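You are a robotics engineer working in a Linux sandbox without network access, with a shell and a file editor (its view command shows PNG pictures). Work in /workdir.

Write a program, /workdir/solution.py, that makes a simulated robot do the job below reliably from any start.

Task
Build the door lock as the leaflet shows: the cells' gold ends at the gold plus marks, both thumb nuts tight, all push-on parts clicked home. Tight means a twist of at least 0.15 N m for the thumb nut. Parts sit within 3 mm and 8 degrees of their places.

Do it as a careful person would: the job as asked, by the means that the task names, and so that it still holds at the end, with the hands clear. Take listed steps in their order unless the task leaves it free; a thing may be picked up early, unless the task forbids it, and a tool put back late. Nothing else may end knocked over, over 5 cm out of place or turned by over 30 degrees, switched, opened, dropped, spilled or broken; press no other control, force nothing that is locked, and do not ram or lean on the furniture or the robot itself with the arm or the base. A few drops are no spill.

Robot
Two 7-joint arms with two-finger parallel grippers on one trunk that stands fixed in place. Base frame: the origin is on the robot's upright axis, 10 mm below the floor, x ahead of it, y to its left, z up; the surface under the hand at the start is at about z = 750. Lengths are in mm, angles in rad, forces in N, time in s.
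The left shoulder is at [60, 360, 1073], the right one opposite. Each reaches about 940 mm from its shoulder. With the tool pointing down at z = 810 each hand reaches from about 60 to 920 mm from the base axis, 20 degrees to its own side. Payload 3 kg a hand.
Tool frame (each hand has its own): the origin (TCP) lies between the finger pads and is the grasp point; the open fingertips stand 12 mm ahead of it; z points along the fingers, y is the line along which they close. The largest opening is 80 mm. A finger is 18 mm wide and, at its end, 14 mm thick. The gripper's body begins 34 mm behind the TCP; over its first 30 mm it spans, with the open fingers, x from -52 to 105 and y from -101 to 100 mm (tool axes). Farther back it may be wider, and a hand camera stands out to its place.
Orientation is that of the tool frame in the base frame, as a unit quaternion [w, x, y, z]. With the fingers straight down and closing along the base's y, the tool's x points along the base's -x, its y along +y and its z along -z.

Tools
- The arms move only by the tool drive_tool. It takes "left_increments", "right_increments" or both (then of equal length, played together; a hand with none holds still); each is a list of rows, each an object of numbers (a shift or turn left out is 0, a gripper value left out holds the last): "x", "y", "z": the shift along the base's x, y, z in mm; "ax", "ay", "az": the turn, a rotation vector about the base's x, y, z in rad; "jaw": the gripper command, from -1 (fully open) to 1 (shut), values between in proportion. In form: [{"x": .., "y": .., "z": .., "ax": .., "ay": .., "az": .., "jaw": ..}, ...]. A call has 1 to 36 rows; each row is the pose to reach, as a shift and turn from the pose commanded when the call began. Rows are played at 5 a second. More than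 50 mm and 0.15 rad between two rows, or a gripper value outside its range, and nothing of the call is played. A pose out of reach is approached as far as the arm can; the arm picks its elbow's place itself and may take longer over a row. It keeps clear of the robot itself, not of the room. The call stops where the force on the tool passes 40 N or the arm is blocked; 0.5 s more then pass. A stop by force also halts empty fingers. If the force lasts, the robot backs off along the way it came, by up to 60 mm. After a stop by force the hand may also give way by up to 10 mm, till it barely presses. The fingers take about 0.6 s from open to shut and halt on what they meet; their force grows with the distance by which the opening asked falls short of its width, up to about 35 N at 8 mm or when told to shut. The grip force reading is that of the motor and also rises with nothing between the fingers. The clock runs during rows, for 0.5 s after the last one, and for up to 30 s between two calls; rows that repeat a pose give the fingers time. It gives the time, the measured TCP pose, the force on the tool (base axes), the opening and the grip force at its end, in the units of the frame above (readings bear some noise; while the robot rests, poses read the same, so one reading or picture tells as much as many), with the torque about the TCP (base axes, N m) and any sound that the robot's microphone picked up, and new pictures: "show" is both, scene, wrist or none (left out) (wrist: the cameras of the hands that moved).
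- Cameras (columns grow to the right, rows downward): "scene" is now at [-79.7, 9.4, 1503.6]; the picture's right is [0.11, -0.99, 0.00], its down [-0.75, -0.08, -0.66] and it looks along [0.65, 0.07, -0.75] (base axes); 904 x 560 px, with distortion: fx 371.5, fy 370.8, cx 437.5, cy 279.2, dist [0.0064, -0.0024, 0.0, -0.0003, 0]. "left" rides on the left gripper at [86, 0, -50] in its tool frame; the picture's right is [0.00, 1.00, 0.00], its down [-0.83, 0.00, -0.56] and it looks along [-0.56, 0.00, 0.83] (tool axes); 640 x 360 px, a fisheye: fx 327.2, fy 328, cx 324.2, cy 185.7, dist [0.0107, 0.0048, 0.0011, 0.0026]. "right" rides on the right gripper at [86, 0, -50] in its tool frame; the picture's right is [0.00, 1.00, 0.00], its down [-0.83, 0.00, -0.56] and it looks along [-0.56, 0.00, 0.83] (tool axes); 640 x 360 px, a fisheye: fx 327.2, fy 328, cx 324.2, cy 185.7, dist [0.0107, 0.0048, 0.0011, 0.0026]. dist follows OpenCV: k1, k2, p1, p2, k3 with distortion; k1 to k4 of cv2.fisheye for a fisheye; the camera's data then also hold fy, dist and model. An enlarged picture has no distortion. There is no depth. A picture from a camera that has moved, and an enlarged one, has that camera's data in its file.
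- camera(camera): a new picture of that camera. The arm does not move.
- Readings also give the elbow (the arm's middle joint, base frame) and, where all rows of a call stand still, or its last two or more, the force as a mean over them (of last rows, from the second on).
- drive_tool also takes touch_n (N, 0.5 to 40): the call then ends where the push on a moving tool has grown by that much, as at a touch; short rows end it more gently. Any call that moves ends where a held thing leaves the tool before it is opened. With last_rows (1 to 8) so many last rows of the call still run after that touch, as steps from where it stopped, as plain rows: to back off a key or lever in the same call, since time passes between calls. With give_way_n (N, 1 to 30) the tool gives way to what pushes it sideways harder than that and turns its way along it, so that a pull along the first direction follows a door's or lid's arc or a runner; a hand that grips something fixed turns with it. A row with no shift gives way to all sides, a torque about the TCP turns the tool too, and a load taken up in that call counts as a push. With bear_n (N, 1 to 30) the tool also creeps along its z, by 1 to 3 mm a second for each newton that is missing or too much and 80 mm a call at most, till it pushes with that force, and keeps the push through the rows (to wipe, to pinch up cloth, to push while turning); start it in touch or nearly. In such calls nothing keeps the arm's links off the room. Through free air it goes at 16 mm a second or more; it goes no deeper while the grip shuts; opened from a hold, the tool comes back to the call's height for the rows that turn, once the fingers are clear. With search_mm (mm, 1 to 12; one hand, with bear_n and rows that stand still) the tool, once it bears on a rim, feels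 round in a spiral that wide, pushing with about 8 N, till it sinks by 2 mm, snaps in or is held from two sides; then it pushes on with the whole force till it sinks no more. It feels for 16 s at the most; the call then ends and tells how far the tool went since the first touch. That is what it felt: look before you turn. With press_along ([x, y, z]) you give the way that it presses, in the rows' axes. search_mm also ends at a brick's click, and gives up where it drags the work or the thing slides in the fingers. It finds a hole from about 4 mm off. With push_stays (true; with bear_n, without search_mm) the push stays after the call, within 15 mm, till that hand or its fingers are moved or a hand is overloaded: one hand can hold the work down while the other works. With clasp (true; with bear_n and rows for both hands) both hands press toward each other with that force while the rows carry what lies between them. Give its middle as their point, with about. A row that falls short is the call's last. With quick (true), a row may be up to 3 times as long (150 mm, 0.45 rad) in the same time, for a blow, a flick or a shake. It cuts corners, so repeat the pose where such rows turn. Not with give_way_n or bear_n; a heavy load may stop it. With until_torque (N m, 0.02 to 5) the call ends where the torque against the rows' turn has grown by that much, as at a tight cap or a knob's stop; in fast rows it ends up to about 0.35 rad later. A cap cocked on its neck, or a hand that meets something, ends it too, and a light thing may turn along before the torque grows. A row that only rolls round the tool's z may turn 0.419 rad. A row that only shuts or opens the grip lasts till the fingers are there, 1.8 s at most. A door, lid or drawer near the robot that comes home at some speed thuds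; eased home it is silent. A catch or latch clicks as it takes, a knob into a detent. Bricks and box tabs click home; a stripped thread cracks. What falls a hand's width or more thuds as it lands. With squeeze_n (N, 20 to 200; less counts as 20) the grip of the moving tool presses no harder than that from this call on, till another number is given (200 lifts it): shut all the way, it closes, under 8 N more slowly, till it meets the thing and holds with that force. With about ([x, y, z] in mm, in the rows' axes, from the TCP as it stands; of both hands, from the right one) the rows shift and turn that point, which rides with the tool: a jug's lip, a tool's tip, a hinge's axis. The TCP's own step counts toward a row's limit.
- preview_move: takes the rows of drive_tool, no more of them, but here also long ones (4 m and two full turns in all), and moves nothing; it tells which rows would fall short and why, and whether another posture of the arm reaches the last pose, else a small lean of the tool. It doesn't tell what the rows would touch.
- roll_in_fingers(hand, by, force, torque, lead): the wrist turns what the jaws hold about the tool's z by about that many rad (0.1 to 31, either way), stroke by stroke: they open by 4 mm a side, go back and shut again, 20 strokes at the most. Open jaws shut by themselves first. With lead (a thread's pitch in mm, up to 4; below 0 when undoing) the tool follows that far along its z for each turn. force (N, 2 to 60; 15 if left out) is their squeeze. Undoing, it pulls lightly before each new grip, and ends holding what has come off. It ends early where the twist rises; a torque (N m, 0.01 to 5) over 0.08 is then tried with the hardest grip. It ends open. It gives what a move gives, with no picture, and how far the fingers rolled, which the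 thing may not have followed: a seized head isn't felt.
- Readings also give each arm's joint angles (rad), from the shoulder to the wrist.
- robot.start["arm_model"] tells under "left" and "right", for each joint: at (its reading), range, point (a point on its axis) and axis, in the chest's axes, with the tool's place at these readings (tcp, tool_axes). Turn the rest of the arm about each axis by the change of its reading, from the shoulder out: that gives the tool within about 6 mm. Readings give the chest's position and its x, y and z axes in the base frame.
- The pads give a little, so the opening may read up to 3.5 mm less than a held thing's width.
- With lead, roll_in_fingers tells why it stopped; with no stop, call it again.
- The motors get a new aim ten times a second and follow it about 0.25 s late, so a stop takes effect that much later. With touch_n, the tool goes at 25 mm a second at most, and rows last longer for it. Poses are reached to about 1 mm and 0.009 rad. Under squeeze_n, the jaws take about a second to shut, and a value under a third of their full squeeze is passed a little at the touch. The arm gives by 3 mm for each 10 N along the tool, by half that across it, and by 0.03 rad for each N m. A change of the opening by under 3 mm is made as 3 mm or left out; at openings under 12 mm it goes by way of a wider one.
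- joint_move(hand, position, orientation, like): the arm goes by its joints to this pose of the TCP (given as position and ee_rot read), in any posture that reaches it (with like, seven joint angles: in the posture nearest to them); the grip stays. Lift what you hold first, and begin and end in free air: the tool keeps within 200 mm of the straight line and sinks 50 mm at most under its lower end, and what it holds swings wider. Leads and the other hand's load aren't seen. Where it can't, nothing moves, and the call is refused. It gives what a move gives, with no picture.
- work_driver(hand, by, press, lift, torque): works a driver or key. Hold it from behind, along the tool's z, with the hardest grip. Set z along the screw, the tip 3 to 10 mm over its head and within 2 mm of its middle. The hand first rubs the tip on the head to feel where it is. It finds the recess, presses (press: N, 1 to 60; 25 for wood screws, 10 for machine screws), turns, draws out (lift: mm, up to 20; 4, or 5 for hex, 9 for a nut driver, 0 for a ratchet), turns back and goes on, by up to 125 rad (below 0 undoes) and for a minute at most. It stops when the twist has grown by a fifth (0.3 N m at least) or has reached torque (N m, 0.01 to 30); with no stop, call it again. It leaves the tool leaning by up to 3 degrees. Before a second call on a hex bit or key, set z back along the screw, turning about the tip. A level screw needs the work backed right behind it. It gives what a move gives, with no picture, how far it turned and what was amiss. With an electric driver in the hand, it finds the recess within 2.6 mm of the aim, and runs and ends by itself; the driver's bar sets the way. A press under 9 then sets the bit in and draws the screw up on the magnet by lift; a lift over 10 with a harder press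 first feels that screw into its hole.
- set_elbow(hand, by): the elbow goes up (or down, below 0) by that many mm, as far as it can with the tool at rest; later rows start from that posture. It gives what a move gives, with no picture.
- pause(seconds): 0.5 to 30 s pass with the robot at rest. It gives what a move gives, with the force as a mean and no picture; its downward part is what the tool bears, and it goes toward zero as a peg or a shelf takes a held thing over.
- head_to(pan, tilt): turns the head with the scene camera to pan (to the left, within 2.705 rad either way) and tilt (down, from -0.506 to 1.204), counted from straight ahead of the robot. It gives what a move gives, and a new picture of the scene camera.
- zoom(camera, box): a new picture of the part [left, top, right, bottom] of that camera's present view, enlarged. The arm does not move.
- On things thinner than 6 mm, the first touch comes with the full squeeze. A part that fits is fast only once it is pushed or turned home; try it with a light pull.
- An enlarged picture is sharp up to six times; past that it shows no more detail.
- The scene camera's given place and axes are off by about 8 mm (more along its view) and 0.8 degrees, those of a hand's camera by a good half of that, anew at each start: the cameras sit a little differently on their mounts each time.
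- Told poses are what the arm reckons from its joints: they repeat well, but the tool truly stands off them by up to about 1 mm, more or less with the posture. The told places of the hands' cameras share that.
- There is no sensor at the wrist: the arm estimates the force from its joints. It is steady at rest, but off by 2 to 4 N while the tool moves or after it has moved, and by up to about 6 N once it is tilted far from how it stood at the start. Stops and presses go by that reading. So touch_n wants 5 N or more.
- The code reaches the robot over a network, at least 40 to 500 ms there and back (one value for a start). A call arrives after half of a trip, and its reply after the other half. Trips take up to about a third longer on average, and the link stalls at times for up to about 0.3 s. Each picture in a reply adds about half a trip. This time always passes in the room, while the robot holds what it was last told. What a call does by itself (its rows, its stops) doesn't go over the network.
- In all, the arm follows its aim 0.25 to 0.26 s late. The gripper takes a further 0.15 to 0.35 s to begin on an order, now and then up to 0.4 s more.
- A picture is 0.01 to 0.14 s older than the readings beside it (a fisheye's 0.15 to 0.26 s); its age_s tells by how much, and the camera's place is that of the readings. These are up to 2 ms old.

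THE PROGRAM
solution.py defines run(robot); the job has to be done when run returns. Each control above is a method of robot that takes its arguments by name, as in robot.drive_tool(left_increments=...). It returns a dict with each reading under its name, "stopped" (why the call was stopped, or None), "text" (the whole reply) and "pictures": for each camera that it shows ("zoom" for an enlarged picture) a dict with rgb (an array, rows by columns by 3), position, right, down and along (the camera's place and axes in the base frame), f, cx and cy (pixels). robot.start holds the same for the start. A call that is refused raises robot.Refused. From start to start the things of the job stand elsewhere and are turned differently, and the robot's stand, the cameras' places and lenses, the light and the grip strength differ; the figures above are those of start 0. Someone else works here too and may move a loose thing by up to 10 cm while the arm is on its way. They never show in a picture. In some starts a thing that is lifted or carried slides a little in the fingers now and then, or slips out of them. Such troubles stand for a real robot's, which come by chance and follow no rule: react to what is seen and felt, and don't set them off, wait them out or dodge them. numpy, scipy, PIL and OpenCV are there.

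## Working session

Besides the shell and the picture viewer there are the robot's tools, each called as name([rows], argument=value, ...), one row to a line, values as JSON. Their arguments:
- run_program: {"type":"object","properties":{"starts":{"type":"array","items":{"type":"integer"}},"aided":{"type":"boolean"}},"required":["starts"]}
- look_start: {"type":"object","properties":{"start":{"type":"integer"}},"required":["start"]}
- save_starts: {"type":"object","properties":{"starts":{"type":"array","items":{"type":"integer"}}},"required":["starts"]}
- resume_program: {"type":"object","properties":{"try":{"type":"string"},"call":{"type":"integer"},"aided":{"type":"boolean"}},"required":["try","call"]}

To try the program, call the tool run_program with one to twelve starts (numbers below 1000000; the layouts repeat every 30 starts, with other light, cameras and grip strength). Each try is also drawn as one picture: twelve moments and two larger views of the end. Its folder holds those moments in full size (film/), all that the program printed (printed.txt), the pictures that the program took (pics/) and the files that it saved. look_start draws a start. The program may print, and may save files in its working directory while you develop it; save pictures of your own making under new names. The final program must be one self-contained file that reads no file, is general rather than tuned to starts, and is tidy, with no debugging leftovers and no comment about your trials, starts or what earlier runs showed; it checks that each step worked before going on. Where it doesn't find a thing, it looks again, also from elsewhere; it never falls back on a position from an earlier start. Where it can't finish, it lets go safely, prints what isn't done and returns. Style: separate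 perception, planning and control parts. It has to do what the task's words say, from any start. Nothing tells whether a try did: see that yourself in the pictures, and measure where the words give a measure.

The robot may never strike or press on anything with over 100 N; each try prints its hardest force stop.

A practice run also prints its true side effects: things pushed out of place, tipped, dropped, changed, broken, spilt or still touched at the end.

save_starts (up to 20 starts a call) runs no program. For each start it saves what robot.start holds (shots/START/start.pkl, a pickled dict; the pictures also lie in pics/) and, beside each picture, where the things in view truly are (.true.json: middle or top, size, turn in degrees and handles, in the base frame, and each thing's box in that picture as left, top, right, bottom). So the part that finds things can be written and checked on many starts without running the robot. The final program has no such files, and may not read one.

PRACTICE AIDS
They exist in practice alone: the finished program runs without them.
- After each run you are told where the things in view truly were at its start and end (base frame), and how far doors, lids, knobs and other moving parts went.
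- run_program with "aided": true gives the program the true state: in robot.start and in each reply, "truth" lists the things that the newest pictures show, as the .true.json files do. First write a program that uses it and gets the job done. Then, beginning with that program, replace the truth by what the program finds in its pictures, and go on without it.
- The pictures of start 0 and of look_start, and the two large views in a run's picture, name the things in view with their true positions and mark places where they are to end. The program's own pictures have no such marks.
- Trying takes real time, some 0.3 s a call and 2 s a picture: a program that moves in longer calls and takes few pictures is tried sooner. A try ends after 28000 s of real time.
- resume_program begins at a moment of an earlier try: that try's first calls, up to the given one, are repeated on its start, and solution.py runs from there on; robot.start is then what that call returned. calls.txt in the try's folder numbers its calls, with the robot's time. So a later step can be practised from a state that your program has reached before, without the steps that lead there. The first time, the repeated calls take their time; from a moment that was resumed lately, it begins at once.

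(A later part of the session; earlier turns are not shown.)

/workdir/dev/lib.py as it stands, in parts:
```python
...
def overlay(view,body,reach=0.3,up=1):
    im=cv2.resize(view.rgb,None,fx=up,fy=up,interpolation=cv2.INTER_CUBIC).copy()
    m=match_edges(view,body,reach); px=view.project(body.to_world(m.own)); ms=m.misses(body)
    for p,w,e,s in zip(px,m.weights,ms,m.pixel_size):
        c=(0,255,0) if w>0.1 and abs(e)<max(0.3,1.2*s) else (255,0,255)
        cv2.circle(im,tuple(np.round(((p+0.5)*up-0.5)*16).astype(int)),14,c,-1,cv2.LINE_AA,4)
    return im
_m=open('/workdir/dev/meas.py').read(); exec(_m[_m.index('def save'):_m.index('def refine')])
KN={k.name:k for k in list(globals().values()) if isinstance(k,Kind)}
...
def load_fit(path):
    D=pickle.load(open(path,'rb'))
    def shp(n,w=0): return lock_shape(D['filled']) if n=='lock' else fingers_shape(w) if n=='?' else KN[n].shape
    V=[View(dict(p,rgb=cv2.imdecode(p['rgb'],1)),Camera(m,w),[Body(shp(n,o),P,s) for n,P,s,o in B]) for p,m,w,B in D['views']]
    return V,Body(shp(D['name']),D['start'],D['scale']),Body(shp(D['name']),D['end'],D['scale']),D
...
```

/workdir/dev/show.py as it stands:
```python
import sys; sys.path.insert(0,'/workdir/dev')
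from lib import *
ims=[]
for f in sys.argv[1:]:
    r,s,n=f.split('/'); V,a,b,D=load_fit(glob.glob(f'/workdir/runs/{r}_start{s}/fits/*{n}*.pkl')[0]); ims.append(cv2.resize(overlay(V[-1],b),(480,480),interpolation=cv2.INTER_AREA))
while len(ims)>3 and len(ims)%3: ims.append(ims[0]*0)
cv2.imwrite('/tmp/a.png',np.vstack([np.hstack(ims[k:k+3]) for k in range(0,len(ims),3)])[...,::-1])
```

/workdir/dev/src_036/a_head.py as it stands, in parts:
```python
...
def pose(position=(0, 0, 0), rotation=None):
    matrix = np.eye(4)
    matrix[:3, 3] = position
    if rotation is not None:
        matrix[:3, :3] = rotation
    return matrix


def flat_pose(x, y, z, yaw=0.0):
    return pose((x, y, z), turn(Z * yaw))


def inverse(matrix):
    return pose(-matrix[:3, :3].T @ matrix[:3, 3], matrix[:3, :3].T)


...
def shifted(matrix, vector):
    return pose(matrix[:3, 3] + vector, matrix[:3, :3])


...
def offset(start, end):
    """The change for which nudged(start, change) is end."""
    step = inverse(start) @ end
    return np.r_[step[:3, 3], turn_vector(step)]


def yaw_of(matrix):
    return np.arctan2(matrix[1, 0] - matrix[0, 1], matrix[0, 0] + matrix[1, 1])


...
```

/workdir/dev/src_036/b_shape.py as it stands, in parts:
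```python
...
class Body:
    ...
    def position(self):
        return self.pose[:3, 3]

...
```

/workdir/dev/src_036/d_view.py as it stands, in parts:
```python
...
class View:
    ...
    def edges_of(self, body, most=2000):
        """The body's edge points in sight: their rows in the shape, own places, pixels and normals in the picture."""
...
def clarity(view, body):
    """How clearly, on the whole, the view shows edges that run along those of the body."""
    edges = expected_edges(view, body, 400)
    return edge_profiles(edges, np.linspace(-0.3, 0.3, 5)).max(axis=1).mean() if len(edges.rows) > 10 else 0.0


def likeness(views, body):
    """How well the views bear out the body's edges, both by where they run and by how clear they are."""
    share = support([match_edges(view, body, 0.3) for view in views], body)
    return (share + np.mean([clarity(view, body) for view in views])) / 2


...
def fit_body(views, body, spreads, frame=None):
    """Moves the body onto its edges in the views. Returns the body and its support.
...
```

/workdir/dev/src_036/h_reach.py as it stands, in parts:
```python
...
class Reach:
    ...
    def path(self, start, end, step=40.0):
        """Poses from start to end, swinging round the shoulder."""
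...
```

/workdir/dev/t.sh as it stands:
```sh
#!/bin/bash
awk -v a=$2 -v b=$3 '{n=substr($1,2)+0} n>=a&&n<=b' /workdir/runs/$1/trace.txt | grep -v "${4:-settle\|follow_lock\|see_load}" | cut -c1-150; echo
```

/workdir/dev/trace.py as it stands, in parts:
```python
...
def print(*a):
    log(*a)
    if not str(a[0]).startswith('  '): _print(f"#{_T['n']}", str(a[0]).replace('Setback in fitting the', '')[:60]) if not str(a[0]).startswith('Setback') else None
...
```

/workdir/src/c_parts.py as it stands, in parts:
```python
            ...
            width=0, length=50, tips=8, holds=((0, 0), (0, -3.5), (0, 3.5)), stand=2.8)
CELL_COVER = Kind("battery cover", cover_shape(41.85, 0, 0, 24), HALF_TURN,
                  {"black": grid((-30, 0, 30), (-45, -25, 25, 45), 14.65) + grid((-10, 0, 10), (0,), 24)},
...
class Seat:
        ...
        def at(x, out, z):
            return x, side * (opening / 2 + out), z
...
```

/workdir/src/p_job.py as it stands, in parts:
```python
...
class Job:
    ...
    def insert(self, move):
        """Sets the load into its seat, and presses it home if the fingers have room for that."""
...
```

```bash
cd /workdir && dev/t.sh 036_start156 688 720 settle; ls runs/036_start156/fits | tail -5; python dev/show.py 036/156/0687_see 036/156/0688_follow 036/156/$(ls runs/036_start156/fits | tail -2 | head -1 | cut -d. -f1) 036/156/$(ls runs/036_start156/fits | tail -1 | cut -d. -f1); for r in runs/036_start* runs/033_start* runs/031_start*; do echo $r $(awk '/== 18/{f=1} f' $r/trace.txt | grep -E "follow_lock|sighting| lower|feel|inspect| press" | sed -E 's/^#[0-9]+ [0-9]+s +//; s/lock lock//; s/battery cover//' | awk '{printf "%s | ", $0}' | sed -E 's/\[ *-?[0-9]+ +-?[0-9]+ +-?[0-9]+\]//g; s/ +/ /g' | cut -c1-420); done
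```

```text
#688 1142s      follow_lock lock [-1.3  0.2 -0.9] [ 0  1 -1] sup 0.5
#688 1142s      follow_lock lock [-1.4  0.2 -0.4] [ 0 -1  4] sup 0.45
#689 1146s        over [-0.3  0.8  9.8]
#690 1148s        lower 12.8 True [-0.2 -0.3  5.8] [-0.5  0.1  0.5]
#691 1148s    ! drive_tool heard: pop
#691 1166s        feel 0 None [-4.3  6.8  1. ] [-5.6 -8.5  8. ] ['the left tool went since the first touch: [-4.2, 6.7, -4.1]']
#692 1166s    ! drive_tool heard: snap
#692 1167s        lower 4.0 True [-4.4  6.3  1. ] [-0.4 -1.7  0.1]
#692 1167s      sunk battery cover True [-4.4  6.3  1. ]
#695 1170s      follow_lock lock [-2.3  0.1  0.6] [-5 -2  6] sup 0.55
#695 1170s      follow_lock lock [0.4 1.5 0.6] [ -5  -2 -14] sup 0.55
#696 1170s      inspect battery cover [-0.8 -0.1 -0.1] [ 1 -6 -4] sup 0.58
#696 1170s      inspect battery cover [-0.7 -0.1 -0.4] [ 2 -9 -5] sup 0.6
#698 1178s The door lock is built.
#698 1178s end real 1541

0684_see_load.pkl
0687_see_load.pkl
0688_follow_lock.pkl
0695_follow_lock.pkl
0696_inspect.pkl
runs/036_start134 sighting -30.0 | follow_ [-0.1 1.4 0.2] sup 0.55 | follow_ [-0.3 0.2 0.2] sup 0.55 | lower 12.7 True [ 0.3 -0.1 1.3] [ 0.8 -0.7 1.3] | press 33.0 None [ 0.1 -0.3 -0. ] [3.7 0.5 0.6] | follow_ [0.2 0.1 0.4] sup 0.88 | follow_ [ 0.3 -0.7 0.4] sup 0.88 | inspect [ 0.1 0.1 -0.1] sup 0.97 | inspect [ 0.1 0.1 -0.1] sup 0.97 |
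runs/036_start135 lower 27.1 True [ 0.1 0.1 -25.5] [0.1 0.6 1.8] | follow_ [-0.7 1.7 -0. ] sup 0.64 | follow_ [ 0.6 0.5 -0. ] sup 0.64 | lower 13.4 True [-0.2 -0.3 1.3] [-3.3 -2.7 2.4] | press 33.0 None [-0.1 -0.3 -0.2] [ 1. -3.7 1.8] | follow_ [ 0.3 -0. 0.3] sup 0.8 | follow_ [ 0.3 -0. 0.3] sup 0.8 | inspect [ 0.5 0.1 -0.3] sup 0.94 | inspect [ 0.5 0.1 -0.3] sup 0.94 |
runs/036_start136 sighting 60.0 | follow_ [-0. 0.4 0.4] sup 0.67 | follow_ [-0. 0.4 0.4] sup 0.67 | lower 13.5 True [ 0. -0.3 1.2] [-0.3 -0.5 0.8] | press 33.0 None [ 0. -0.5 -0. ] [-0.4 -0.8 1.2] | follow_ [ 0.4 -0.4 0.2] sup 0.82 | follow_ [ 0.4 -0.4 0.2] sup 0.82 | inspect [-0. -0.2 -0.1] sup 0.93 | inspect [-0. -0.2 -0.1] sup 0.93 |
runs/036_start137 lower 26.7 False [ -0.7 0. -24.9] [-3. -3. 3.8] | follow_ [0.4 0.1 0.6] sup 0.61 | follow_ [0.4 0.1 0.6] sup 0.61 | lower 12.7 True [-0.4 0.5 1.5] [-1.5 -0.9 -0.3] | press 33.0 None [-0.5 0.1 0.1] [-0.9 2.9 0.1] | follow_ [-0.1 0.5 0.4] sup 0.68 | follow_ [-0.1 -0.3 0.4] sup 0.68 | inspect [ 0.2 -0.1 0.4] sup 0.86 | inspect [ 0.2 -0.1 0.5] sup 0.88 |
runs/036_start138 lower 27.2 False [ 0.4 -0.4 -25.3] [-1.1 1.9 4.3] | follow_ [-1.1 -0.7 -0.7] sup 0.63 | follow_ [-0.1 -0.1 -0.7] sup 0.63 | lower 12.6 True [0.3 0.1 1.6] [0.1 4.4 2.1] | press 33.0 None [0.5 0.4 0.5] [0. 3.8 1.9] | follow_ [ 0. -0.2 -0.4] sup 0.84 | follow_ [ 0. -0.2 -0.4] sup 0.84 | inspect [0.1 0. 0. ] sup 0.95 | inspect [0.1 0. 0. ] sup 0.95 |
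runs/036_start151 sighting 30.0 | follow_ [-2.1 1. 0.1] sup 0.6 | follow_ [ 0. -0.1 0.1] sup 0.6 | lower 12.9 True [-0.1 0.1 1.4] [-0.2 -1.3 0.1] | press 33.0 None [ 0.4 -0. 0.2] [ 2.6 1.2 -0.2] | follow_ [-0. 0.4 0.4] sup 0.81 | follow_ [ 0.3 -0.6 0.4] sup 0.81 | inspect [-0.3 0.2 0. ] sup 0.85 | inspect [-0.3 0.2 0. ] sup 0.84 |
runs/036_start152 lower 28.8 False [ -0.4 1.1 -26.3] [-0.4 -0.3 3.1] | follow_ [ 0.5 -0.9 0.2] sup 0.56 | follow_ [0.3 0.8 0.2] sup 0.56 | lower 13.7 True [ 0.3 -0.7 1.5] [-3.2 0.5 0.2] | press 33.0 None [ 0. -0.5 0.4] [-2.4 -3.1 -1.1] | follow_ [ 0.4 -0.3 0.8] sup 0.67 | follow_ [ 0.4 -0.3 0.8] sup 0.67 | inspect [ 0.4 -0.2 -0.3] sup 0.92 | inspect [ 0.4 -0.2 -0.3] sup 0.91 |
runs/036_start156 lower 28.6 True [ 0.4 -0.6 -25.7] [-0.1 0.1 1. ] | sighting 60.0 | follow_ [-1.3 0.2 -0.9] sup 0.5 | follow_ [-1.4 0.2 -0.4] sup 0.45 | lower 12.8 True [-0.2 -0.3 5.8] [-0.5 0.1 0.5] | feel 0 None [-4.3 6.8 1. ] [-5.6 -8.5 8. ] ['the left tool went since the first touch: [-4.2, 6.7, -4.1]'] | lower 4.0 True [-4.4 6.3 1. ] [-0.4 -1.7 0.1] | follow_ [-2.3 0.1 0.6] sup 0.55 | follow_ [0.4 1.5 0.6] sup 0.55 | inspect [-0
runs/036_start157 follow_ [0.1 0. 0.6] sup 0.62 | follow_ [0.1 0. 0.6] sup 0.62 | lower 12.9 True [ 0.4 -0. 0.9] [-1.8 -0.6 1.2] | press 33.0 None [ 0.4 -0.4 -0. ] [-0.7 -0.6 0.5] | follow_ [ 0.1 -0.2 0.5] sup 0.81 | follow_ [ 0.1 -0.2 0.5] sup 0.81 | inspect [ 0.2 0.1 -0.2] sup 0.91 | inspect [ 0.2 0.1 -0.2] sup 0.92 |
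runs/036_start158 follow_ [ 0.1 0.3 -0.1] sup 0.56 | follow_ [ 0.2 0.9 -0.2] sup 0.55 | lower 14.2 True [ 0.1 -0.1 1.8] [-1.5 0.7 1.9] | press 33.0 None [-0.1 -0.3 0.5] [-1. 0.7 0.8] | follow_ [-0.5 -0. 0.2] sup 0.77 | follow_ [ 0.1 -0.1 0.2] sup 0.77 | inspect [-0.2 -0.1 0. ] sup 0.87 | inspect [-0.2 -0.1 0. ] sup 0.87 |
runs/036_start160 lower 26.9 False [ 1. -0.2 -24.6] [ 0.5 -1. 3.2] | follow_ [ 0.1 -0.2 0.9] sup 0.56 | follow_ [ 0.1 -0.2 0.9] sup 0.56 | lower 13.0 True [0.5 0.7 1. ] [-0.1 -1. 1.5] | press 33.0 None [ 0.4 0.9 -0.2] [0.2 2.3 0.3] | follow_ [-0. -0. 0.5] sup 0.71 | follow_ [ 0.7 -0. 0.5] sup 0.7 | inspect [0.3 0.1 0. ] sup 0.91 | inspect [0.3 0.1 0. ] sup 0.91 |
runs/036_start161 follow_ [-0. 2.2 0.6] sup 0.58 | follow_ [-0.6 1.9 0.6] sup 0.59 | lower 13.7 True [-0.2 -0.3 1.3] [-0.3 -1.5 1.4] | press 33.0 None [-0.3 -0.6 0. ] [ 0.4 -1.8 1.4] | follow_ [ 0.8 -0.5 0.7] sup 0.74 | follow_ [-0.3 0.7 0.7] sup 0.74 | inspect [-0.2 0.1 0.2] sup 0.9 | inspect [-0.2 0.1 0.3] sup 0.9 |
runs/033_start120 follow_ [-0.1 0. -0.1] sup 0.65 | follow_ [-0.3 -0.7 -0.1] sup 0.64 | lower 12.2 True [0.2 0.2 1.4] [-1.5 0.5 2.4] | press 33.0 None [ 0.2 -0.1 0.1] [-1. 0.9 1.8] | follow_ [-0. 0. -0.5] sup 0.81 | follow_ [-0.9 0.5 -0.5] sup 0.8 | inspect [0.1 0.1 0.2] sup 0.98 |
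runs/033_start121 follow_ [-0.8 -0. 0.8] sup 0.67 | follow_ [-0.8 -0. 0.8] sup 0.67 | lower 12.2 True [ 0.8 -0.3 1. ] [ 1.5 -0.8 1.1] | press 33.0 None [ 1.1 -0.2 -0.1] [ 3.7 -0.3 0.8] | follow_ [0.3 0.7 1.1] sup 0.68 | follow_ [0.3 0.4 0.3] sup 0.68 | inspect [ 0.8 -0.3 -0.6] sup 0.96 |
runs/033_start122
runs/033_start123 lower 27.6 True [ 0. 0.2 -25.9] [0.9 0.7 2.3] | follow_ [ 0.5 -0.2 0.6] sup 0.52 | follow_ [ 0.7 -0.1 -0.1] sup 0.38 | lower 13.1 True [-0.2 -0.3 0.7] [0.8 0.5 1.5] | press 33.0 None [-0.4 -0.1 -0.4] [1.5 0.1 2.7] | follow_ [-0.2 -0.5 0.5] sup 0.74 | follow_ [-0.5 0.3 0.5] sup 0.74 | inspect [-0. 0.1 0.1] sup 0.91 |
runs/033_start124 follow_ [-0.8 0.5 0.7] sup 0.58 | follow_ [0.3 0.3 0.6] sup 0.58 | lower 13.6 True [ 0.3 -0.2 1.3] [ 0.2 -1.2 1.3] | press 33.0 None [0.4 0.1 0.3] [ 3.1 -0.7 0.3] | follow_ [ 0.7 -0.3 0.1] sup 0.7 | follow_ [ 0.1 -0.1 0.1] sup 0.7 | inspect [-0.3 0.1 0.6] sup 0.86 |
runs/033_start125 follow_ [0.1 0.5 1.2] sup 0.58 | follow_ [ 1.1 -0.1 1.2] sup 0.59 | lower 13.4 True [ 0.5 -0.2 1. ] [ 0.9 -1.9 1.1] | press 33.0 None [ 0.5 -0.1 -0.5] [ 5.3 -0.9 0.4] | follow_ [ 0. -0.2 0.7] sup 0.69 | follow_ [ 0. -0.2 0.7] sup 0.69 | inspect [-0. -0. 0.1] sup 0.95 |
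runs/033_start126 lower 27.9 False [ 0.1 -0.3 -26.9] [-0.5 0.9 1.3] | sighting 60.0 | follow_ [ 0.2 -0.4 -0.3] sup 0.42 | follow_ [-0.3 0.1 -0.3] sup 0.42 | lower 28.2 False [ -0. -0.2 -27.9] [ 0.8 -0.1 1.8] | sighting 60.0 | follow_ [ 0.3 -0.3 -0.7] sup 0.46 | follow_ [-0.3 -0.5 -0.6] sup 0.42 | lower 28.1 False [ -0.1 -0.1 -28. ] [2.6 0.7 0.2] | sighting 60.0 | follow_ [ 0.3 0.1 -0.5] sup 0.41 | follow_ [-0.3 0. -0.5] sup 0.41 | low
runs/033_start127 follow_ [ 0.2 -0.2 0.6] sup 0.65 | follow_ [ 0.2 -0.2 0.6] sup 0.65 | lower 13.9 True [ 0.6 0.3 10.1] [ 0.9 -0.6 1.2] | follow_ [ 0. -0.1 0.8] sup 0.63 | follow_ [ 0. -0.1 0.8] sup 0.63 | lower 13.0 True [-0.8 -0.1 10.3] [0.7 0.6 1.7] | lower 28.3 False [ 0. -0.1 -26.6] [ 0.5 -4. 6.3] | follow_ [-1.6 -0.6 0.6] sup 0.6 | follow_ [ 1.1 -0.4 0.7] sup 0.59 | lower 28.2 True [ 0.5 0.2 -24.5] [0.6 0. 0.2] | follow_ [-1.1 -
runs/033_start128 follow_ [ 0.2 -0.4 -0.1] sup 0.56 | follow_ [ 0.9 0.3 -0.1] sup 0.55 | lower 13.4 True [-0.3 0.4 1.8] [-1.2 -1.3 0.7] | press 33.0 None [-0.3 0.1 0.3] [-0.9 2.5 -0.6] | follow_ [0.2 0.3 0.2] sup 0.71 | follow_ [0.2 0.3 0.2] sup 0.71 | inspect [ 0.4 -0.1 0. ] sup 0.93 |
runs/033_start129 follow_ [0. 0.5 0.6] sup 0.64 | follow_ [ 0.5 -0.2 0.6] sup 0.64 | lower 12.1 True [-0.4 0. 1.1] [0.6 0.2 2.9] | press 33.0 None [-0.6 0.1 -0.4] [ 1.3 -3. 1.5] | follow_ [-0.4 -0.1 0.5] sup 0.68 | follow_ [0.3 0.4 0.5] sup 0.68 | inspect [ 0.3 0.1 -0.1] sup 0.77 |
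runs/033_start130
runs/033_start131 follow_ [-0.7 0.9 0.4] sup 0.61 | follow_ [-0.3 1.8 0.3] sup 0.61 | lower 13.8 True [-0. 0.2 1.2] [0.8 0.1 1.9] | press 33.0 None [-0. 0. -0.3] [ 4.6 0.1 -0.9] | follow_ [ 0.2 -0.5 0.1] sup 0.73 | follow_ [-0. 0.2 0.1] sup 0.73 | inspect [-0.2 -0.1 0.3] sup 0.9 |
runs/031_start19 follow_ [-0.3 0.1 0.5] sup 0.59 | follow_ [-0.3 0.1 0.5] sup 0.59 | lower 13.7 True [ 0.3 -0.2 1.1] [ 1.1 -1.9 0.3] | press 33.0 None [ 0.3 0. -0.6] [ 2.2 -1. -0.8] | follow_ [ 1.2 -0.4 -0.3] sup 0.71 | follow_ [ 1.2 -0.4 -0.3] sup 0.71 | inspect [-0.4 0.2 0.1] sup 0.93 |
runs/031_start20 lower 28.3 False [ 0.1 -0.9 -26. ] [-2. -0.6 5.4] | follow_ [ 0.4 -0.6 0.9] sup 0.59 | follow_ [-0.2 -2. 0.9] sup 0.59 | lower 13.4 True [-0.5 0.2 1.2] [-0.8 0.5 2.1] | press 33.0 None [-0.1 0.5 0.1] [0.3 3. 0.6] | follow_ [-0. -0.4 0.9] sup 0.68 | follow_ [-0. -0.4 0.9] sup 0.68 | inspect [-0.2 0.1 0.1] sup 0.82 |
runs/031_start21 lower 26.7 False [ -0.2 0. -24.6] [ 0. -0.7 3.5] | sighting 30.0 | follow_ [0.3 0.1 0.8] sup 0.66 | follow_ [0.3 0.1 0.8] sup 0.66 | lower 12.8 True [-0.2 0.2 1.5] [-0.6 -0.1 0.4] | press 33.0 None [-0.4 0.2 0.5] [ 0.4 -0.7 1.3] | follow_ [-0.4 0.1 0.6] sup 0.88 | follow_ [-0.4 0.1 0.6] sup 0.88 | inspect [-0. -0.1 0.1] sup 0.95 |
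runs/031_start22 follow_ [ 0. -0.7 0.1] sup 0.56 | follow_ [ 0. -0.7 0.1] sup 0.56 | lower 12.0 True [0.2 0. 0.9] [-0.8 2.2 2.2] | press 33.0 None [-0.3 0.1 -0.2] [-1. 2.2 2.2] | follow_ [ 0.1 -0.2 -0.2] sup 0.78 | follow_ [ 0.1 -0.2 -0.2] sup 0.78 | inspect [ 0. -0. 0.] sup 0.9 |
runs/031_start23 sighting 30.0 | follow_ [0.5 0.4 0.4] sup 0.58 | follow_ [-0.1 -0.7 0.4] sup 0.57 | lower 12.6 True [ 0.3 -0.3 0.9] [0.4 0.4 1.2] | press 33.0 None [-0.3 -0.5 -0.2] [3.9 1.7 0.2] | follow_ [0.1 0.4 0.2] sup 0.76 | follow_ [ 0.5 -0.3 0.2] sup 0.76 | inspect [ 0.1 -0.2 0.1] sup 0.88 |
runs/031_start24 follow_ [0.2 0.3 0.1] sup 0.64 | follow_ [-0. -0.2 0.1] sup 0.64 | lower 13.0 True [ 0.2 -0.8 1.2] [-1.6 -1.2 0.2] | press 33.0 None [-0.3 -0.4 0.1] [ 1.9 -0.5 0.2] | follow_ [-0.3 -0.2 0.1] sup 0.8 | follow_ [-0.3 -0.2 0.1] sup 0.8 | inspect [-0. 0.1 0.1] sup 0.93 |
runs/031_start25 lower 28.6 False [ 0.1 -0.4 -27. ] [-1.8 3. 4. ] | follow_ [-0.3 0.9 1.3] sup 0.51 | follow_ [0.3 0.3 1.3] sup 0.51 | lower 12.9 True [0.6 0.5 0.6] [-2.2 0.1 -0.7] | press 33.0 None [ 0.3 0.1 -0.6] [ 1.2 4.4 -1.2] | follow_ [0.1 0.5 0.6] sup 0.58 | follow_ [ 0.1 -0.2 0.6] sup 0.6 | inspect [ 0.2 -0. 0. ] sup 0.87 |
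runs/031_start26 lower 25.8 False [ 0.2 0.6 -24.9] [ 0.2 -0.7 2.3] | follow_ [ 1.1 1.1 -0.1] sup 0.5 | follow_ [-0.3 0.2 -0.1] sup 0.43 | lower 12.0 True [-0. -0. 0.8] [-0.3 -1.8 0.6] | press 33.0 None [-0.2 -0.1 -0.5] [ 1.6 -3.3 0.1] | follow_ [-0.3 -0.3 -0.6] sup 0.79 | follow_ [ 0.3 -0.3 -0.6] sup 0.79 | inspect [-0.1 0.1 0.1] sup 0.95 |
runs/031_start27 follow_ [-0.2 -0. 0.6] sup 0.67 | follow_ [-0.2 -0. 0.6] sup 0.67 | lower 13.0 True [0.1 0.2 1.4] [-1.7 0.1 1.8] | press 33.0 None [-0.2 0. 0.5] [-1.2 0.3 2. ] | follow_ [0.7 0.4 0.8] sup 0.78 | follow_ [-0.2 -0.2 0.8] sup 0.78 | inspect [-0.2 -0.2 0.1] sup 0.89 |
runs/031_start28 follow_ [ 1. 0. -0.4] sup 0.68 | follow_ [ 0.4 0.3 -0.4] sup 0.68 | lower 13.3 True [0.4 0.4 0.6] [0.2 1.4 0.3] | press 33.0 None [ 0.1 0. -0.3] [ 1.3 4.1 -0.1] | follow_ [-0.1 0.5 -0.3] sup 0.74 | follow_ [ 0.1 -0.4 -0.3] sup 0.72 | inspect [0.2 0.2 0.2] sup 0.89 |
runs/031_start29 follow_ [-0.8 0.4 -0. ] sup 0.64 | follow_ [-0.3 -0.2 -0. ] sup 0.64 | lower 12.4 True [-0.9 -0.2 8.9] [-0.6 -0.7 0.2] | follow_ [-0.2 0.1 0. ] sup 0.64 | follow_ [-0.7 -0.4 0. ] sup 0.64 | lower 12.4 True [ 0.4 -0.8 1.3] [-1.9 -0.7 0. ] | press 33.0 None [ 0.3 -0.1 -0.1] [-0.5 -4. 2.4] | follow_ [0.1 0.1 0.1] sup 0.89 | follow_ [0.1 0.1 0.1] sup 0.89 | inspect [-0. 0. 0.] sup 0.95 |
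runs/031_start44
```

View /tmp/a.png

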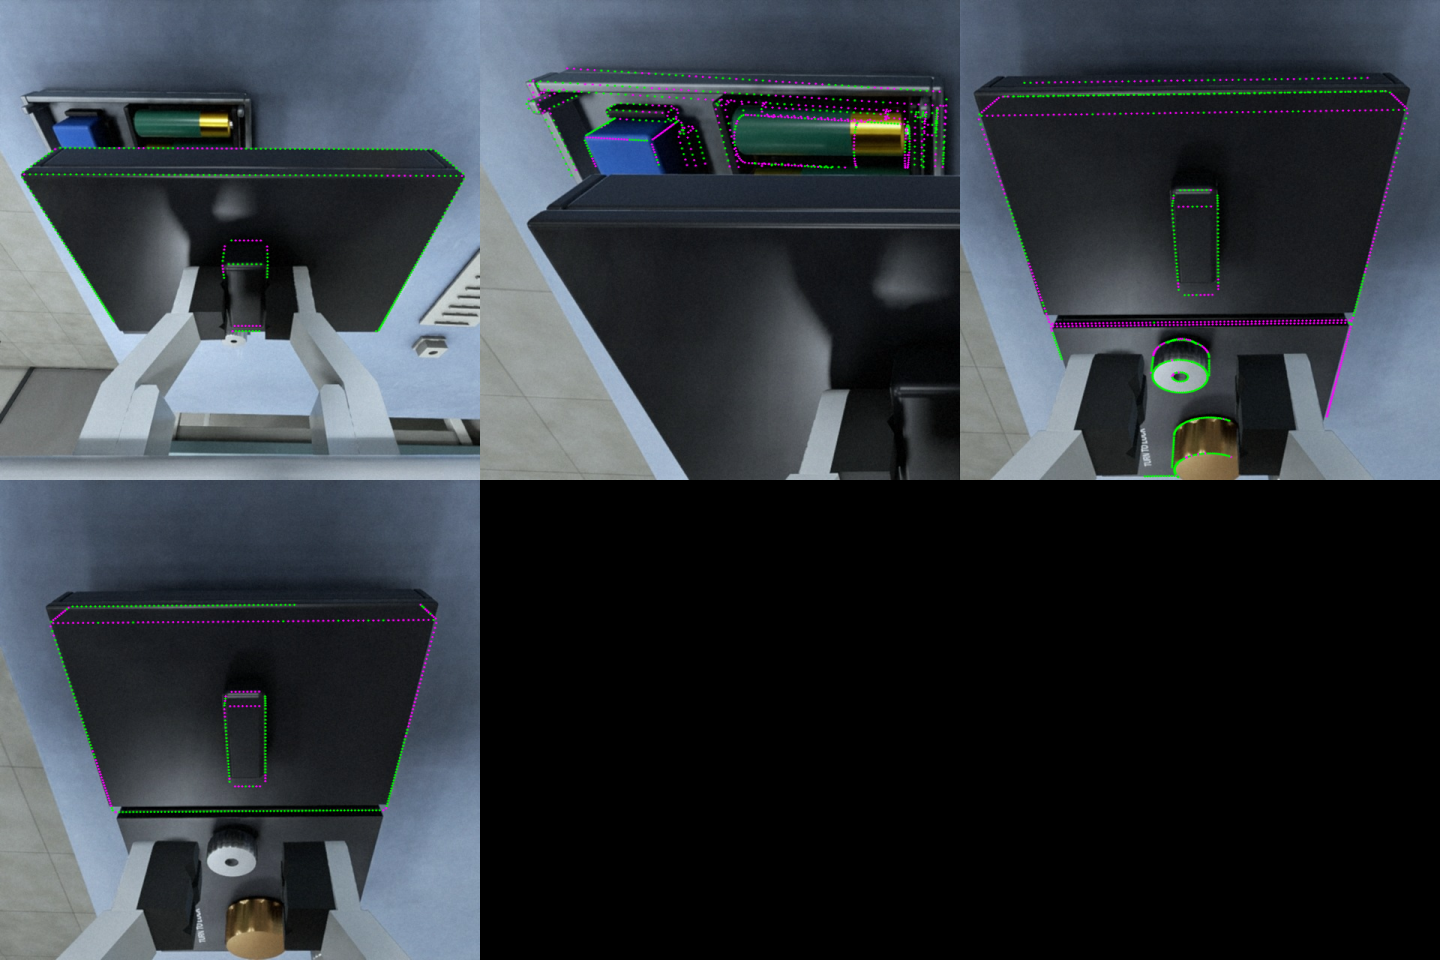

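```bash
cd /workdir && cat dev/lib.py && cat > /tmp/l1.py <<'E'
import sys; sys.path.insert(0,'/workdir/dev')
from lib import *
for f in sorted(glob.glob('/workdir/runs/036_start156/fits/06[2-9]*follow*'))+sorted(glob.glob('/workdir/runs/037_start156/fits/*follow*')):
    V,a,b,D=load_fit(f); print(f[-40:], a.position.round(1), round(yaw_of(a.pose),3), '->', b.position.round(1), round(yaw_of(b.pose),3), round(likeness(V,b),2), round(clarity(V[0],b),2), len(V[0].edges_of(b)[0]))
V,a,b,D=load_fit('/workdir/runs/036_start156/fits/0688_follow_lock.pkl')
V2,a2,b2,D2=load_fit('/workdir/runs/036_start156/fits/0659_follow_lock.pkl')
cv2.imwrite('/tmp/a.png',np.hstack([overlay(V[0],a.at(b2.pose)),overlay(V2[0],b2)])[...,::-1])
E
OMP_NUM_THREADS=1 python /tmp/l1.py
```

```text
import sys,pickle,copy,glob,json,time,os
exec(''.join(open(f).read() for f in sorted(glob.glob('/workdir/src/[a-y]_*.py'))))
np.set_printoptions(precision=3,suppress=True,linewidth=170)
def overlay(view,body,reach=0.3,up=1):
    im=cv2.resize(view.rgb,None,fx=up,fy=up,interpolation=cv2.INTER_CUBIC).copy()
    m=match_edges(view,body,reach); px=view.project(body.to_world(m.own)); ms=m.misses(body)
    for p,w,e,s in zip(px,m.weights,ms,m.pixel_size):
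        c=(0,255,0) if w>0.1 and abs(e)<max(0.3,1.2*s) else (255,0,255)
        cv2.circle(im,tuple(np.round(((p+0.5)*up-0.5)*16).astype(int)),14,c,-1,cv2.LINE_AA,4)
    return im
_m=open('/workdir/dev/meas.py').read(); exec(_m[_m.index('def save'):_m.index('def refine')])
KN={k.name:k for k in list(globals().values()) if isinstance(k,Kind)}
def lock_shape(filled):
    s=Scene(); s.seats=leaflet_seats([1,-1,1,-1]); s.filled={s.seats[k]:y for k,y in filled.items()}; return s.lock_kind().shape
def load_fit(path):
    D=pickle.load(open(path,'rb'))
    def shp(n,w=0): return lock_shape(D['filled']) if n=='lock' else fingers_shape(w) if n=='?' else KN[n].shape
    V=[View(dict(p,rgb=cv2.imdecode(p['rgb'],1)),Camera(m,w),[Body(shp(n,o),P,s) for n,P,s,o in B]) for p,m,w,B in D['views']]
    return V,Body(shp(D['name']),D['start'],D['scale']),Body(shp(D['name']),D['end'],D['scale']),D
def refit(build,P,sets,reaches=(1.2,0.8,0.5,0.4,0.3,0.3),ps=1.0,gs=(1,1,.5,.004,.004,.02)):
    """sets = [(views, body)]; fits shape parameters P (dict) + a pose per set"""
    keys=list(P); n=len(keys); x=np.zeros(n+6*len(sets)); sp=np.r_[[ps]*n,gs*len(sets)]
    @lru_cache(64)
    def shp(t): return build(**{k:P[k]+d for k,d in zip(keys,t)})
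    def bods(x): return [Body(shp(tuple(x[:n])),nudged(b.pose,x[n+6*i:][:6]),b.scale) for i,(_,b) in enumerate(sets)]
    for r in reaches:
        M=[(i,match_edges(v,b,r)) for i,((V,_),b) in enumerate(zip(sets,bods(x))) for v in V]; N=len(bods(x)[0].shape.edges)
        def f(x):
            B=bods(x)
            if len(B[0].shape.edges)!=N: B=[Body(bods(x0)[0].shape,b.pose,b.scale) for b in B]
            return np.concatenate([replace(m,own=B[i].shape.outline(B[i].to_own(m.view.eye))[0][m.rows]).misses(B[i]) for i,m in M])
        x0=x; x=robust_step(f,np.concatenate([m.weights for _,m in M]),r,x,sp)
    print({k:round(float(P[k]+d),2) for k,d in zip(keys,x)},[round(float(support([match_edges(v,b,.3) for v in V],b)),2) for (V,_),b in zip(sets,bods(x))])
    return bods(x)
def load_pic(path):
    J=json.load(open(path[:-4]+'.json')); J['rgb']=cv2.imread(path)[...,::-1].copy(); return J
def load_state(path):
    D=pickle.load(open(path,'rb')); S=Scene(); S.level,S.scale,S.table_rim,S.seats=D['level'],D['scale'],D['rim'],leaflet_seats([1,-1,1,-1])
    P=[Part(KN[n],Body(KN[n].shape,p,S.scale)) for n,p in D['parts'] if n in KN]; S.lock,S.loose=P[0],P[1:]
    B=[Body(Shape().box(*np.c_[b[0][0],b[0][1]].ravel(),show=''),p) for b,p in D['boxes']]; S.leaflet,S.clutter=B[:1],B[1:]
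    S.filled={S.seats[k]:y for k,y in D['filled'].items()}; S._remodel()
    return S,D
def states(run): return sorted(glob.glob(f'/workdir/runs/{run}/state/*.pkl'),key=lambda f:int(f.split('/')[-1][:-4]))
def overviews(run):
    fs=sorted(glob.glob(f'/workdir/runs/{run}/pics/*_zoom.png'),key=lambda f:int(f.split('/')[-1].split('_')[0]))
    fs=[f for f in fs if json.load(open(f[:-4]+'.json'))['position'][2]>1400]
    return [fs[k:k+8] for k in range(0,len(fs),8)]
def first_scene(run):
    """the first state, surveyed anew with the present code"""
    S,D=load_state(states(run)[0]); lock=S.lock.body; v=View(stitch([load_pic(f) for f in overviews(run)[0]]),Camera(*D['head'])); S.take_in(v); S.lock.body=S.lock.body.at(lock.pose); return S,v
s/036_start156/fits/0626_follow_lock.pkl [461.  -80.5 736.9] 1.791 -> [461.6 -80.1 737. ] 1.791 0.61 0.6 2000
s/036_start156/fits/0639_follow_lock.pkl [462.7 -79.9 736.9] 1.791 -> [461.8 -80.  736.7] 1.791 0.6 0.59 2000
s/036_start156/fits/0644_follow_lock.pkl [461.8 -80.  736.9] 1.791 -> [462.1 -79.7 737.1] 1.795 0.59 0.59 2000
s/036_start156/fits/0659_follow_lock.pkl [461.6 -80.6 736.9] 1.775 -> [462.2 -80.2 736.9] 1.79 0.57 0.58 2000
s/036_start156/fits/0688_follow_lock.pkl [458.4 -86.  736.9] 1.731 -> [457.3 -85.8 736.5] 1.735 0.49 0.53 748
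s/036_start156/fits/0695_follow_lock.pkl [459.5 -81.1 736.9] 1.811 -> [459.1 -80.  737.8] 1.797 0.58 0.6 1010
s/037_start156/fits/0679_follow_lock.pkl [459.3 -82.2 736.9] 1.793 -> [458.8 -82.5 736.3] 1.79 0.62 0.62 1188
s/037_start156/fits/0692_follow_lock.pkl [458.9 -82.3 736.9] 1.79 -> [459.3 -82.3 737.2] 1.785 0.57 0.62 1181
s/037_start156/fits/0707_follow_lock.pkl [459.  -81.9 736.9] 1.805 -> [458.9 -82.  736.4] 1.794 0.53 0.57 1188
s/037_start156/fits/0726_follow_lock.pkl [459.3 -80.5 736.9] 1.793 -> [460.1 -81.4 736.5] 1.793 0.57 0.56 1452
s/037_start156/fits/0756_follow_lock.pkl [459.9 -81.4 736.9] 1.799 -> [459.8 -81.6 736.5] 1.798 0.6 0.62 2000
s/037_start156/fits/0768_follow_lock.pkl [460.2 -82.3 736.9] 1.798 -> [459.8 -82.1 736.7] 1.798 0.61 0.63 2000
s/037_start156/fits/0781_follow_lock.pkl [459.8 -82.1 736.9] 1.798 -> [460.1 -82.4 736.6] 1.798 0.57 0.58 2000
s/037_start156/fits/0794_follow_lock.pkl [459.8 -81.6 736.9] 1.798 -> [459.8 -82.6 736.4] 1.796 0.61 0.64 2000
s/037_start156/fits/0806_follow_lock.pkl [460.  -81.5 736.9] 1.796 -> [460.1 -82.4 736.3] 1.795 0.61 0.65 2000
s/037_start156/fits/0819_follow_lock.pkl [460.1 -82.4 736.9] 1.795 -> [460.2 -82.5 736.8] 1.794 0.62 0.64 2000
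```

View /tmp/a.png

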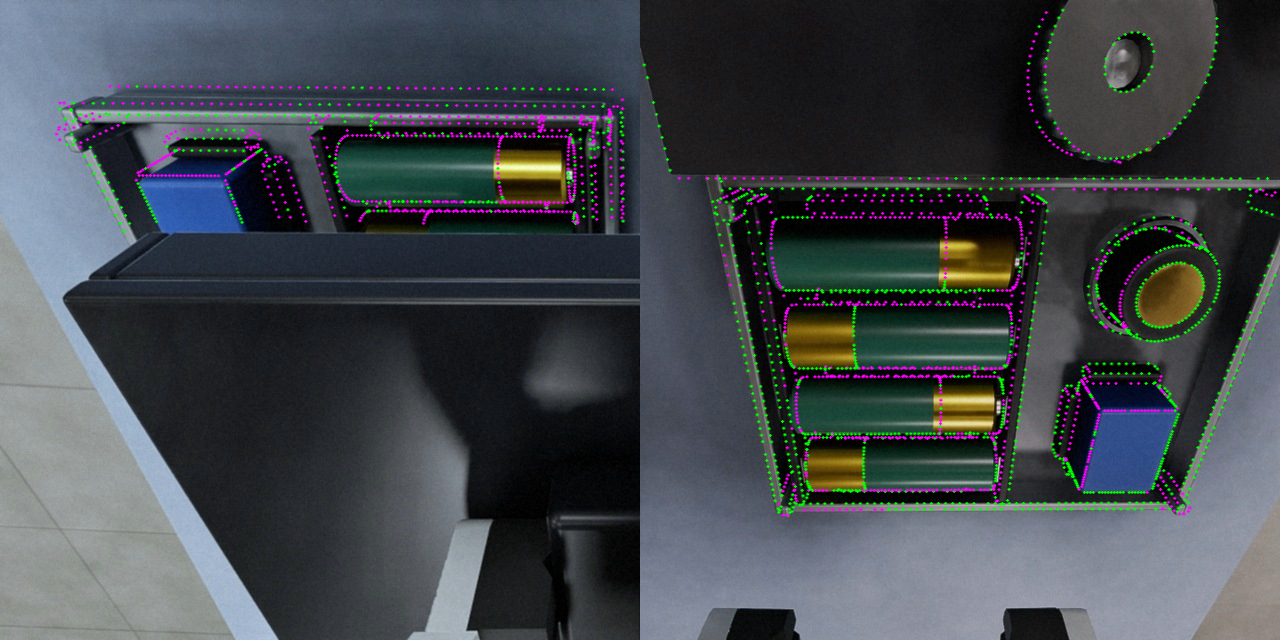

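```bash
cd /workdir && cat src/f_calib.py && grep -h "ready" runs/036_start*/trace.txt | cut -c1-60 && cat > /tmp/l2.py <<'E'
import sys; sys.path.insert(0,'/workdir/dev')
from lib import *
V,a,b,D=load_fit('/workdir/runs/036_start156/fits/0688_follow_lock.pkl')
V2,a2,b2,D2=load_fit('/workdir/runs/036_start156/fits/0659_follow_lock.pkl')
p=a.at(flat_pose(*b2.position[:2],736.9,yaw_of(b2.pose))); F=D['frame']; R=[]
for dx in (-4,-2,0,2):
  for dy in (-6,-4,-2,0,2):
    c,s=fit_body(V,p.at(shifted(p.pose,(dx,dy,0))),(1,1,2,.003,.003,.015),F)
    d=offset(F,c.pose@inverse(p.pose)@F); R.append((likeness(V,c),c)); print(dx,dy,d.round(3),round(s,2),round(R[-1][0],2))
R.sort(key=lambda r:-r[0])
cv2.imwrite('/tmp/a.png',overlay(V[0],R[0][1],up=2)[:600,:,::-1])
E
OMP_NUM_THREADS=1 python /tmp/l2.py
```

```text
@dataclass
class Fix:
    """A body as it is taken to be, where its edges truly show in a view, and the support for that."""
    body: Body
    matches: Matches
    support: float


def lock_on(view, body, radius):
    """The fix on a body whose place in the view is only roughly known."""
    middle = body.to_world(view.edges_of(body)[1].mean(axis=0))
    toward = view.eye - middle
    guesses = [body.at(shifted(body.pose, toward * share)) for share in np.linspace(-0.16, 0.16, 17)]
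    grain = norm(toward) / 120
    frame = pose(middle, view.pose[:3, :3])
    fits = [fit_body([view], guess, (grain, grain, 3 * grain, 0.01, 0.01, 0.012), frame)
            for _, guess in search_level(view, guesses, radius, grain, frame[:3, 2])[:6]]
    best, share = max(fits, key=lambda fit: fit[1])
    return Fix(body, match_edges(view, best, 0.3), share)


MOUNT_SPREADS = np.array((5, 5, 8, 0.008, 0.008, 0.008))
POSTURE_SPREADS = (0.4, 0.4, 0.4, 0.002, 0.002, 0.002)


def fit_mount(on_fingers, on_case):
    """How a hand's camera truly sits, from fixes on its own fingers and on the case. Returns that and the case."""
    def case_at(values):
        case = on_case[0].body
        return Body(case.shape, nudged(case.pose, values[6:12]), case.scale * (1 + values[12]))

    def misses_at(values):
        bodies = [fix.body for fix in on_fingers] + [case_at(values)] * len(on_case)
        postures = [np.zeros(6)] * len(on_fingers) + list(values[13:].reshape(-1, 6))
        return np.concatenate([m.misses(body, nudged(nudged(m.view.told, values), posture))
                               for m, body, posture in zip(matches, bodies, postures)])

    matches = [fix.matches for fix in on_fingers + on_case]
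    spreads = np.r_[MOUNT_SPREADS, 30, 30, 15, 0.001, 0.001, 0.05, 0.03, POSTURE_SPREADS * len(on_case)]
    values, weights = np.zeros(len(spreads)), np.concatenate([m.weights for m in matches])
    for reach in (100, 30, 3, 1, 0.5, 0.5):
        values = robust_step(misses_at, weights, reach, values, spreads)
    return values[:6], case_at(values)


def fit_head_mount(view, seen, case):
    """How the head's camera truly sits, from where it saw the case and where that is known to be."""
    matches, values = match_edges(view, seen, 1.0), np.zeros(6)
    for reach in (100, 30, 3, 1, 1):
        values = robust_step(lambda error: matches.misses(case, nudged(view.told, error)),
                             0.1 * matches.weights, reach, values, 1.7 * MOUNT_SPREADS)
    return values


def grey_of(view, case):
    """The colour of the case's floor, by which one camera's white is carried over to another."""
    return np.median(colours_on(view, case, CASE.patches["grey"]), axis=0)


def plus_ends(views, case):
    """For each cell's row, whether its gold plus mark is toward the case's +y (1) or -y (-1)."""
    def gold(x, end):
        places = np.add(grid(range(-6, 7), range(-5, 6), FLOOR), (x, CELL_MIDDLE + end * MARK_OFFSET, 0))
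        return np.sum(has_colour(np.vstack([np.zeros(3), *(colours_on(view, case, places) for view in views)]), ["gold"]))

    return [1 if gold(x, 1) > gold(x, -1) else -1 for x in CELL_ROWS]


def foot_first(view, sensor):
    """The sensor, flipped if need be so that its foot is the chamfered end, whose shade changes at two sharp creases."""
    facing = unit(view.eye - sensor.middle) @ sensor.pose[:3, 2]
    if abs(facing) < 0.5:
        return sensor
    sensor = sensor.flipped() if facing > 0 else sensor
    x, y, _ = sensor.to_own(view.eye)
    outward = np.array([direction(np.arctan2(y, x) + angle) for angle in np.linspace(-0.9, 0.9, 37)])
    along = SENSOR_CHAMFER * np.arange(-22, 13)[:, None] / 10
    places = outward[:, None] * (SENSOR_RADIUS + along) + Z * (SENSOR_CHAMFER + along)
    shades = gaussian_filter1d(view.colours(view.project(sensor.to_world(places))), 2, axis=0)
    steps = np.linalg.norm(np.diff(shades, axis=1), axis=2)
    shares = np.convolve(np.mean(steps / (steps.sum(axis=1, keepdims=True) + 5), axis=0), np.ones(3), "same")
    creased = np.max(shares[6:-16] + shares[16:-6] - 2 * shares[11:-11])
    return sensor if creased > 0.28 else sensor.flipped()
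#27 57s   ready 19 744.1 0.974 [True, False, True, False] []
#25 50s   ready 19 736.4 0.993 [True, False, True, False] [(
#27 49s   ready 19 736.2 0.995 [True, False, True, False] []
#26 52s   ready 19 738.4 0.963 [True, False, True, False] []
#27 54s   ready 19 743.6 0.941 [True, False, True, False] [(
#52 102s   ready 19 736.9 0.959 [True, False, True, False] [
#26 55s   ready 19 742.9 1.019 [True, False, True, False] []
#26 50s   ready 19 736.9 1.052 [True, False, True, False] []
#105 212s   ready 19 735.6 1.054 [True, False, True, False] 
#25 60s   ready 19 734.3 1.073 [True, False, True, False] [(
#27 51s   ready 19 748.6 0.984 [True, False, True, False] []
#25 46s   ready 19 737.8 1.066 [True, False, True, False] [(
-4 -6 [-1.886 -3.92  -2.389 -0.     0.001 -0.015] 0.47 0.52
-4 -4 [-1.483 -2.859 -2.022 -0.     0.002 -0.005] 0.44 0.51
-4 -2 [-1.371 -2.779 -1.875 -0.     0.002 -0.005] 0.44 0.51
-4 0 [-1.397 -0.01  -1.193  0.001  0.001 -0.003] 0.52 0.51
-4 2 [-1.351  0.184 -0.973  0.     0.001 -0.   ] 0.53 0.51
-2 -6 [-1.445 -3.185 -2.951 -0.001  0.    -0.005] 0.45 0.51
-2 -4 [-1.294 -2.763 -1.843 -0.     0.002 -0.005] 0.44 0.51
-2 -2 [-1.246 -2.705 -1.727 -0.     0.002 -0.005] 0.44 0.51
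-2 0 [-1.362  0.025 -1.165  0.001  0.001 -0.002] 0.53 0.51
-2 2 [-1.311  0.117 -1.076  0.     0.001 -0.001] 0.51 0.51
0 -6 [-1.131 -3.136 -1.604 -0.001  0.001 -0.004] 0.43 0.52
0 -4 [-1.11  -2.737 -1.688 -0.001  0.002 -0.002] 0.46 0.51
0 -2 [-0.824 -2.396 -1.175 -0.     0.001 -0.002] 0.44 0.5
0 0 [-0.825  0.473 -0.445  0.001  0.001  0.001] 0.48 0.49
0 2 [-0.767  0.623 -0.239  0.    -0.     0.003] 0.48 0.49
2 -6 [-0.739 -2.863 -0.979 -0.001  0.001 -0.004] 0.45 0.52
2 -4 [-0.714 -2.561 -1.138 -0.001  0.001  0.   ] 0.46 0.52
2 -2 [ 1.567 -1.699  2.181  0.     0.    -0.016] 0.47 0.49
2 0 [ 1.688 -1.516  2.301  0.     0.    -0.013] 0.47 0.5
2 2 [1.843 2.51  2.755 0.    0.    0.009] 0.44 0.47
```

View /tmp/a.png

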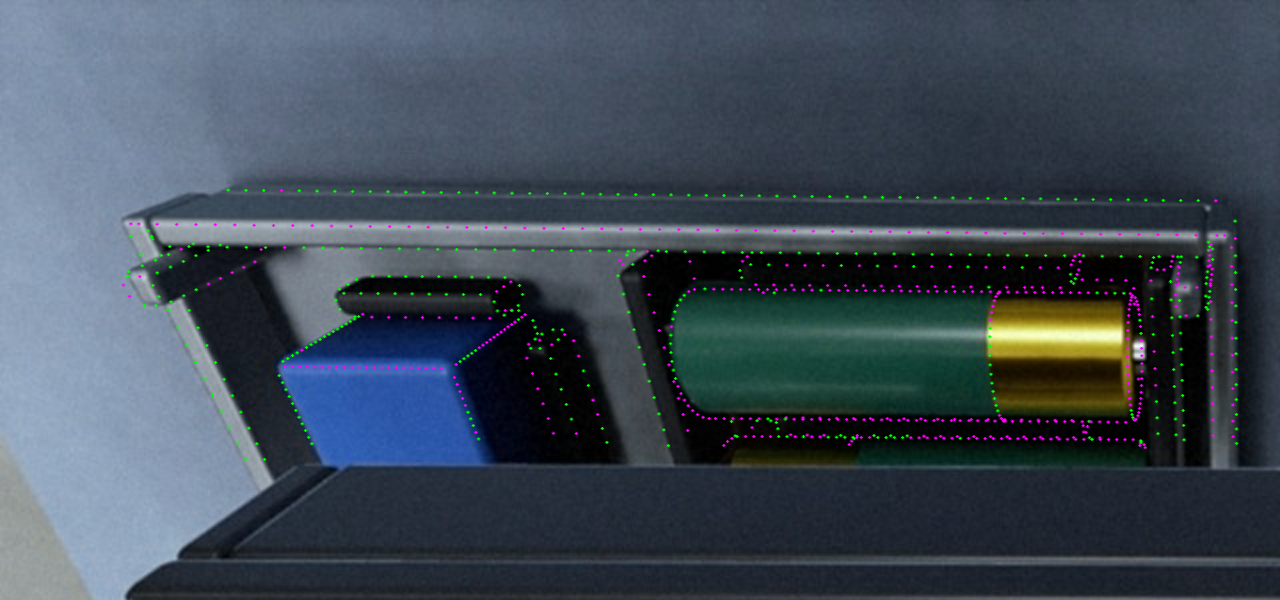

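save_starts(starts=[134,135,136,137,138,151,152,156,157,158,160,161])

```text
shots/134: start.pkl, pics/000_scene.true.json, pics/000_right.true.json, pics/000_left.true.json
shots/135: start.pkl, pics/000_scene.true.json, pics/000_right.true.json, pics/000_left.true.json
shots/136: start.pkl, pics/000_scene.true.json, pics/000_right.true.json, pics/000_left.true.json
shots/137: start.pkl, pics/000_scene.true.json, pics/000_right.true.json, pics/000_left.true.json
shots/138: start.pkl, pics/000_scene.true.json, pics/000_right.true.json, pics/000_left.true.json
shots/151: start.pkl, pics/000_scene.true.json, pics/000_right.true.json, pics/000_left.true.json
shots/152: start.pkl, pics/000_scene.true.json, pics/000_right.true.json, pics/000_left.true.json
shots/156: start.pkl, pics/000_scene.true.json, pics/000_right.true.json, pics/000_left.true.json
shots/157: start.pkl, pics/000_scene.true.json, pics/000_right.true.json, pics/000_left.true.json
shots/158: start.pkl, pics/000_scene.true.json, pics/000_right.true.json, pics/000_left.true.json
shots/160: start.pkl, pics/000_scene.true.json, pics/000_right.true.json, pics/000_left.true.json
shots/161: start.pkl, pics/000_scene.true.json, pics/000_right.true.json, pics/000_left.true.json
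```

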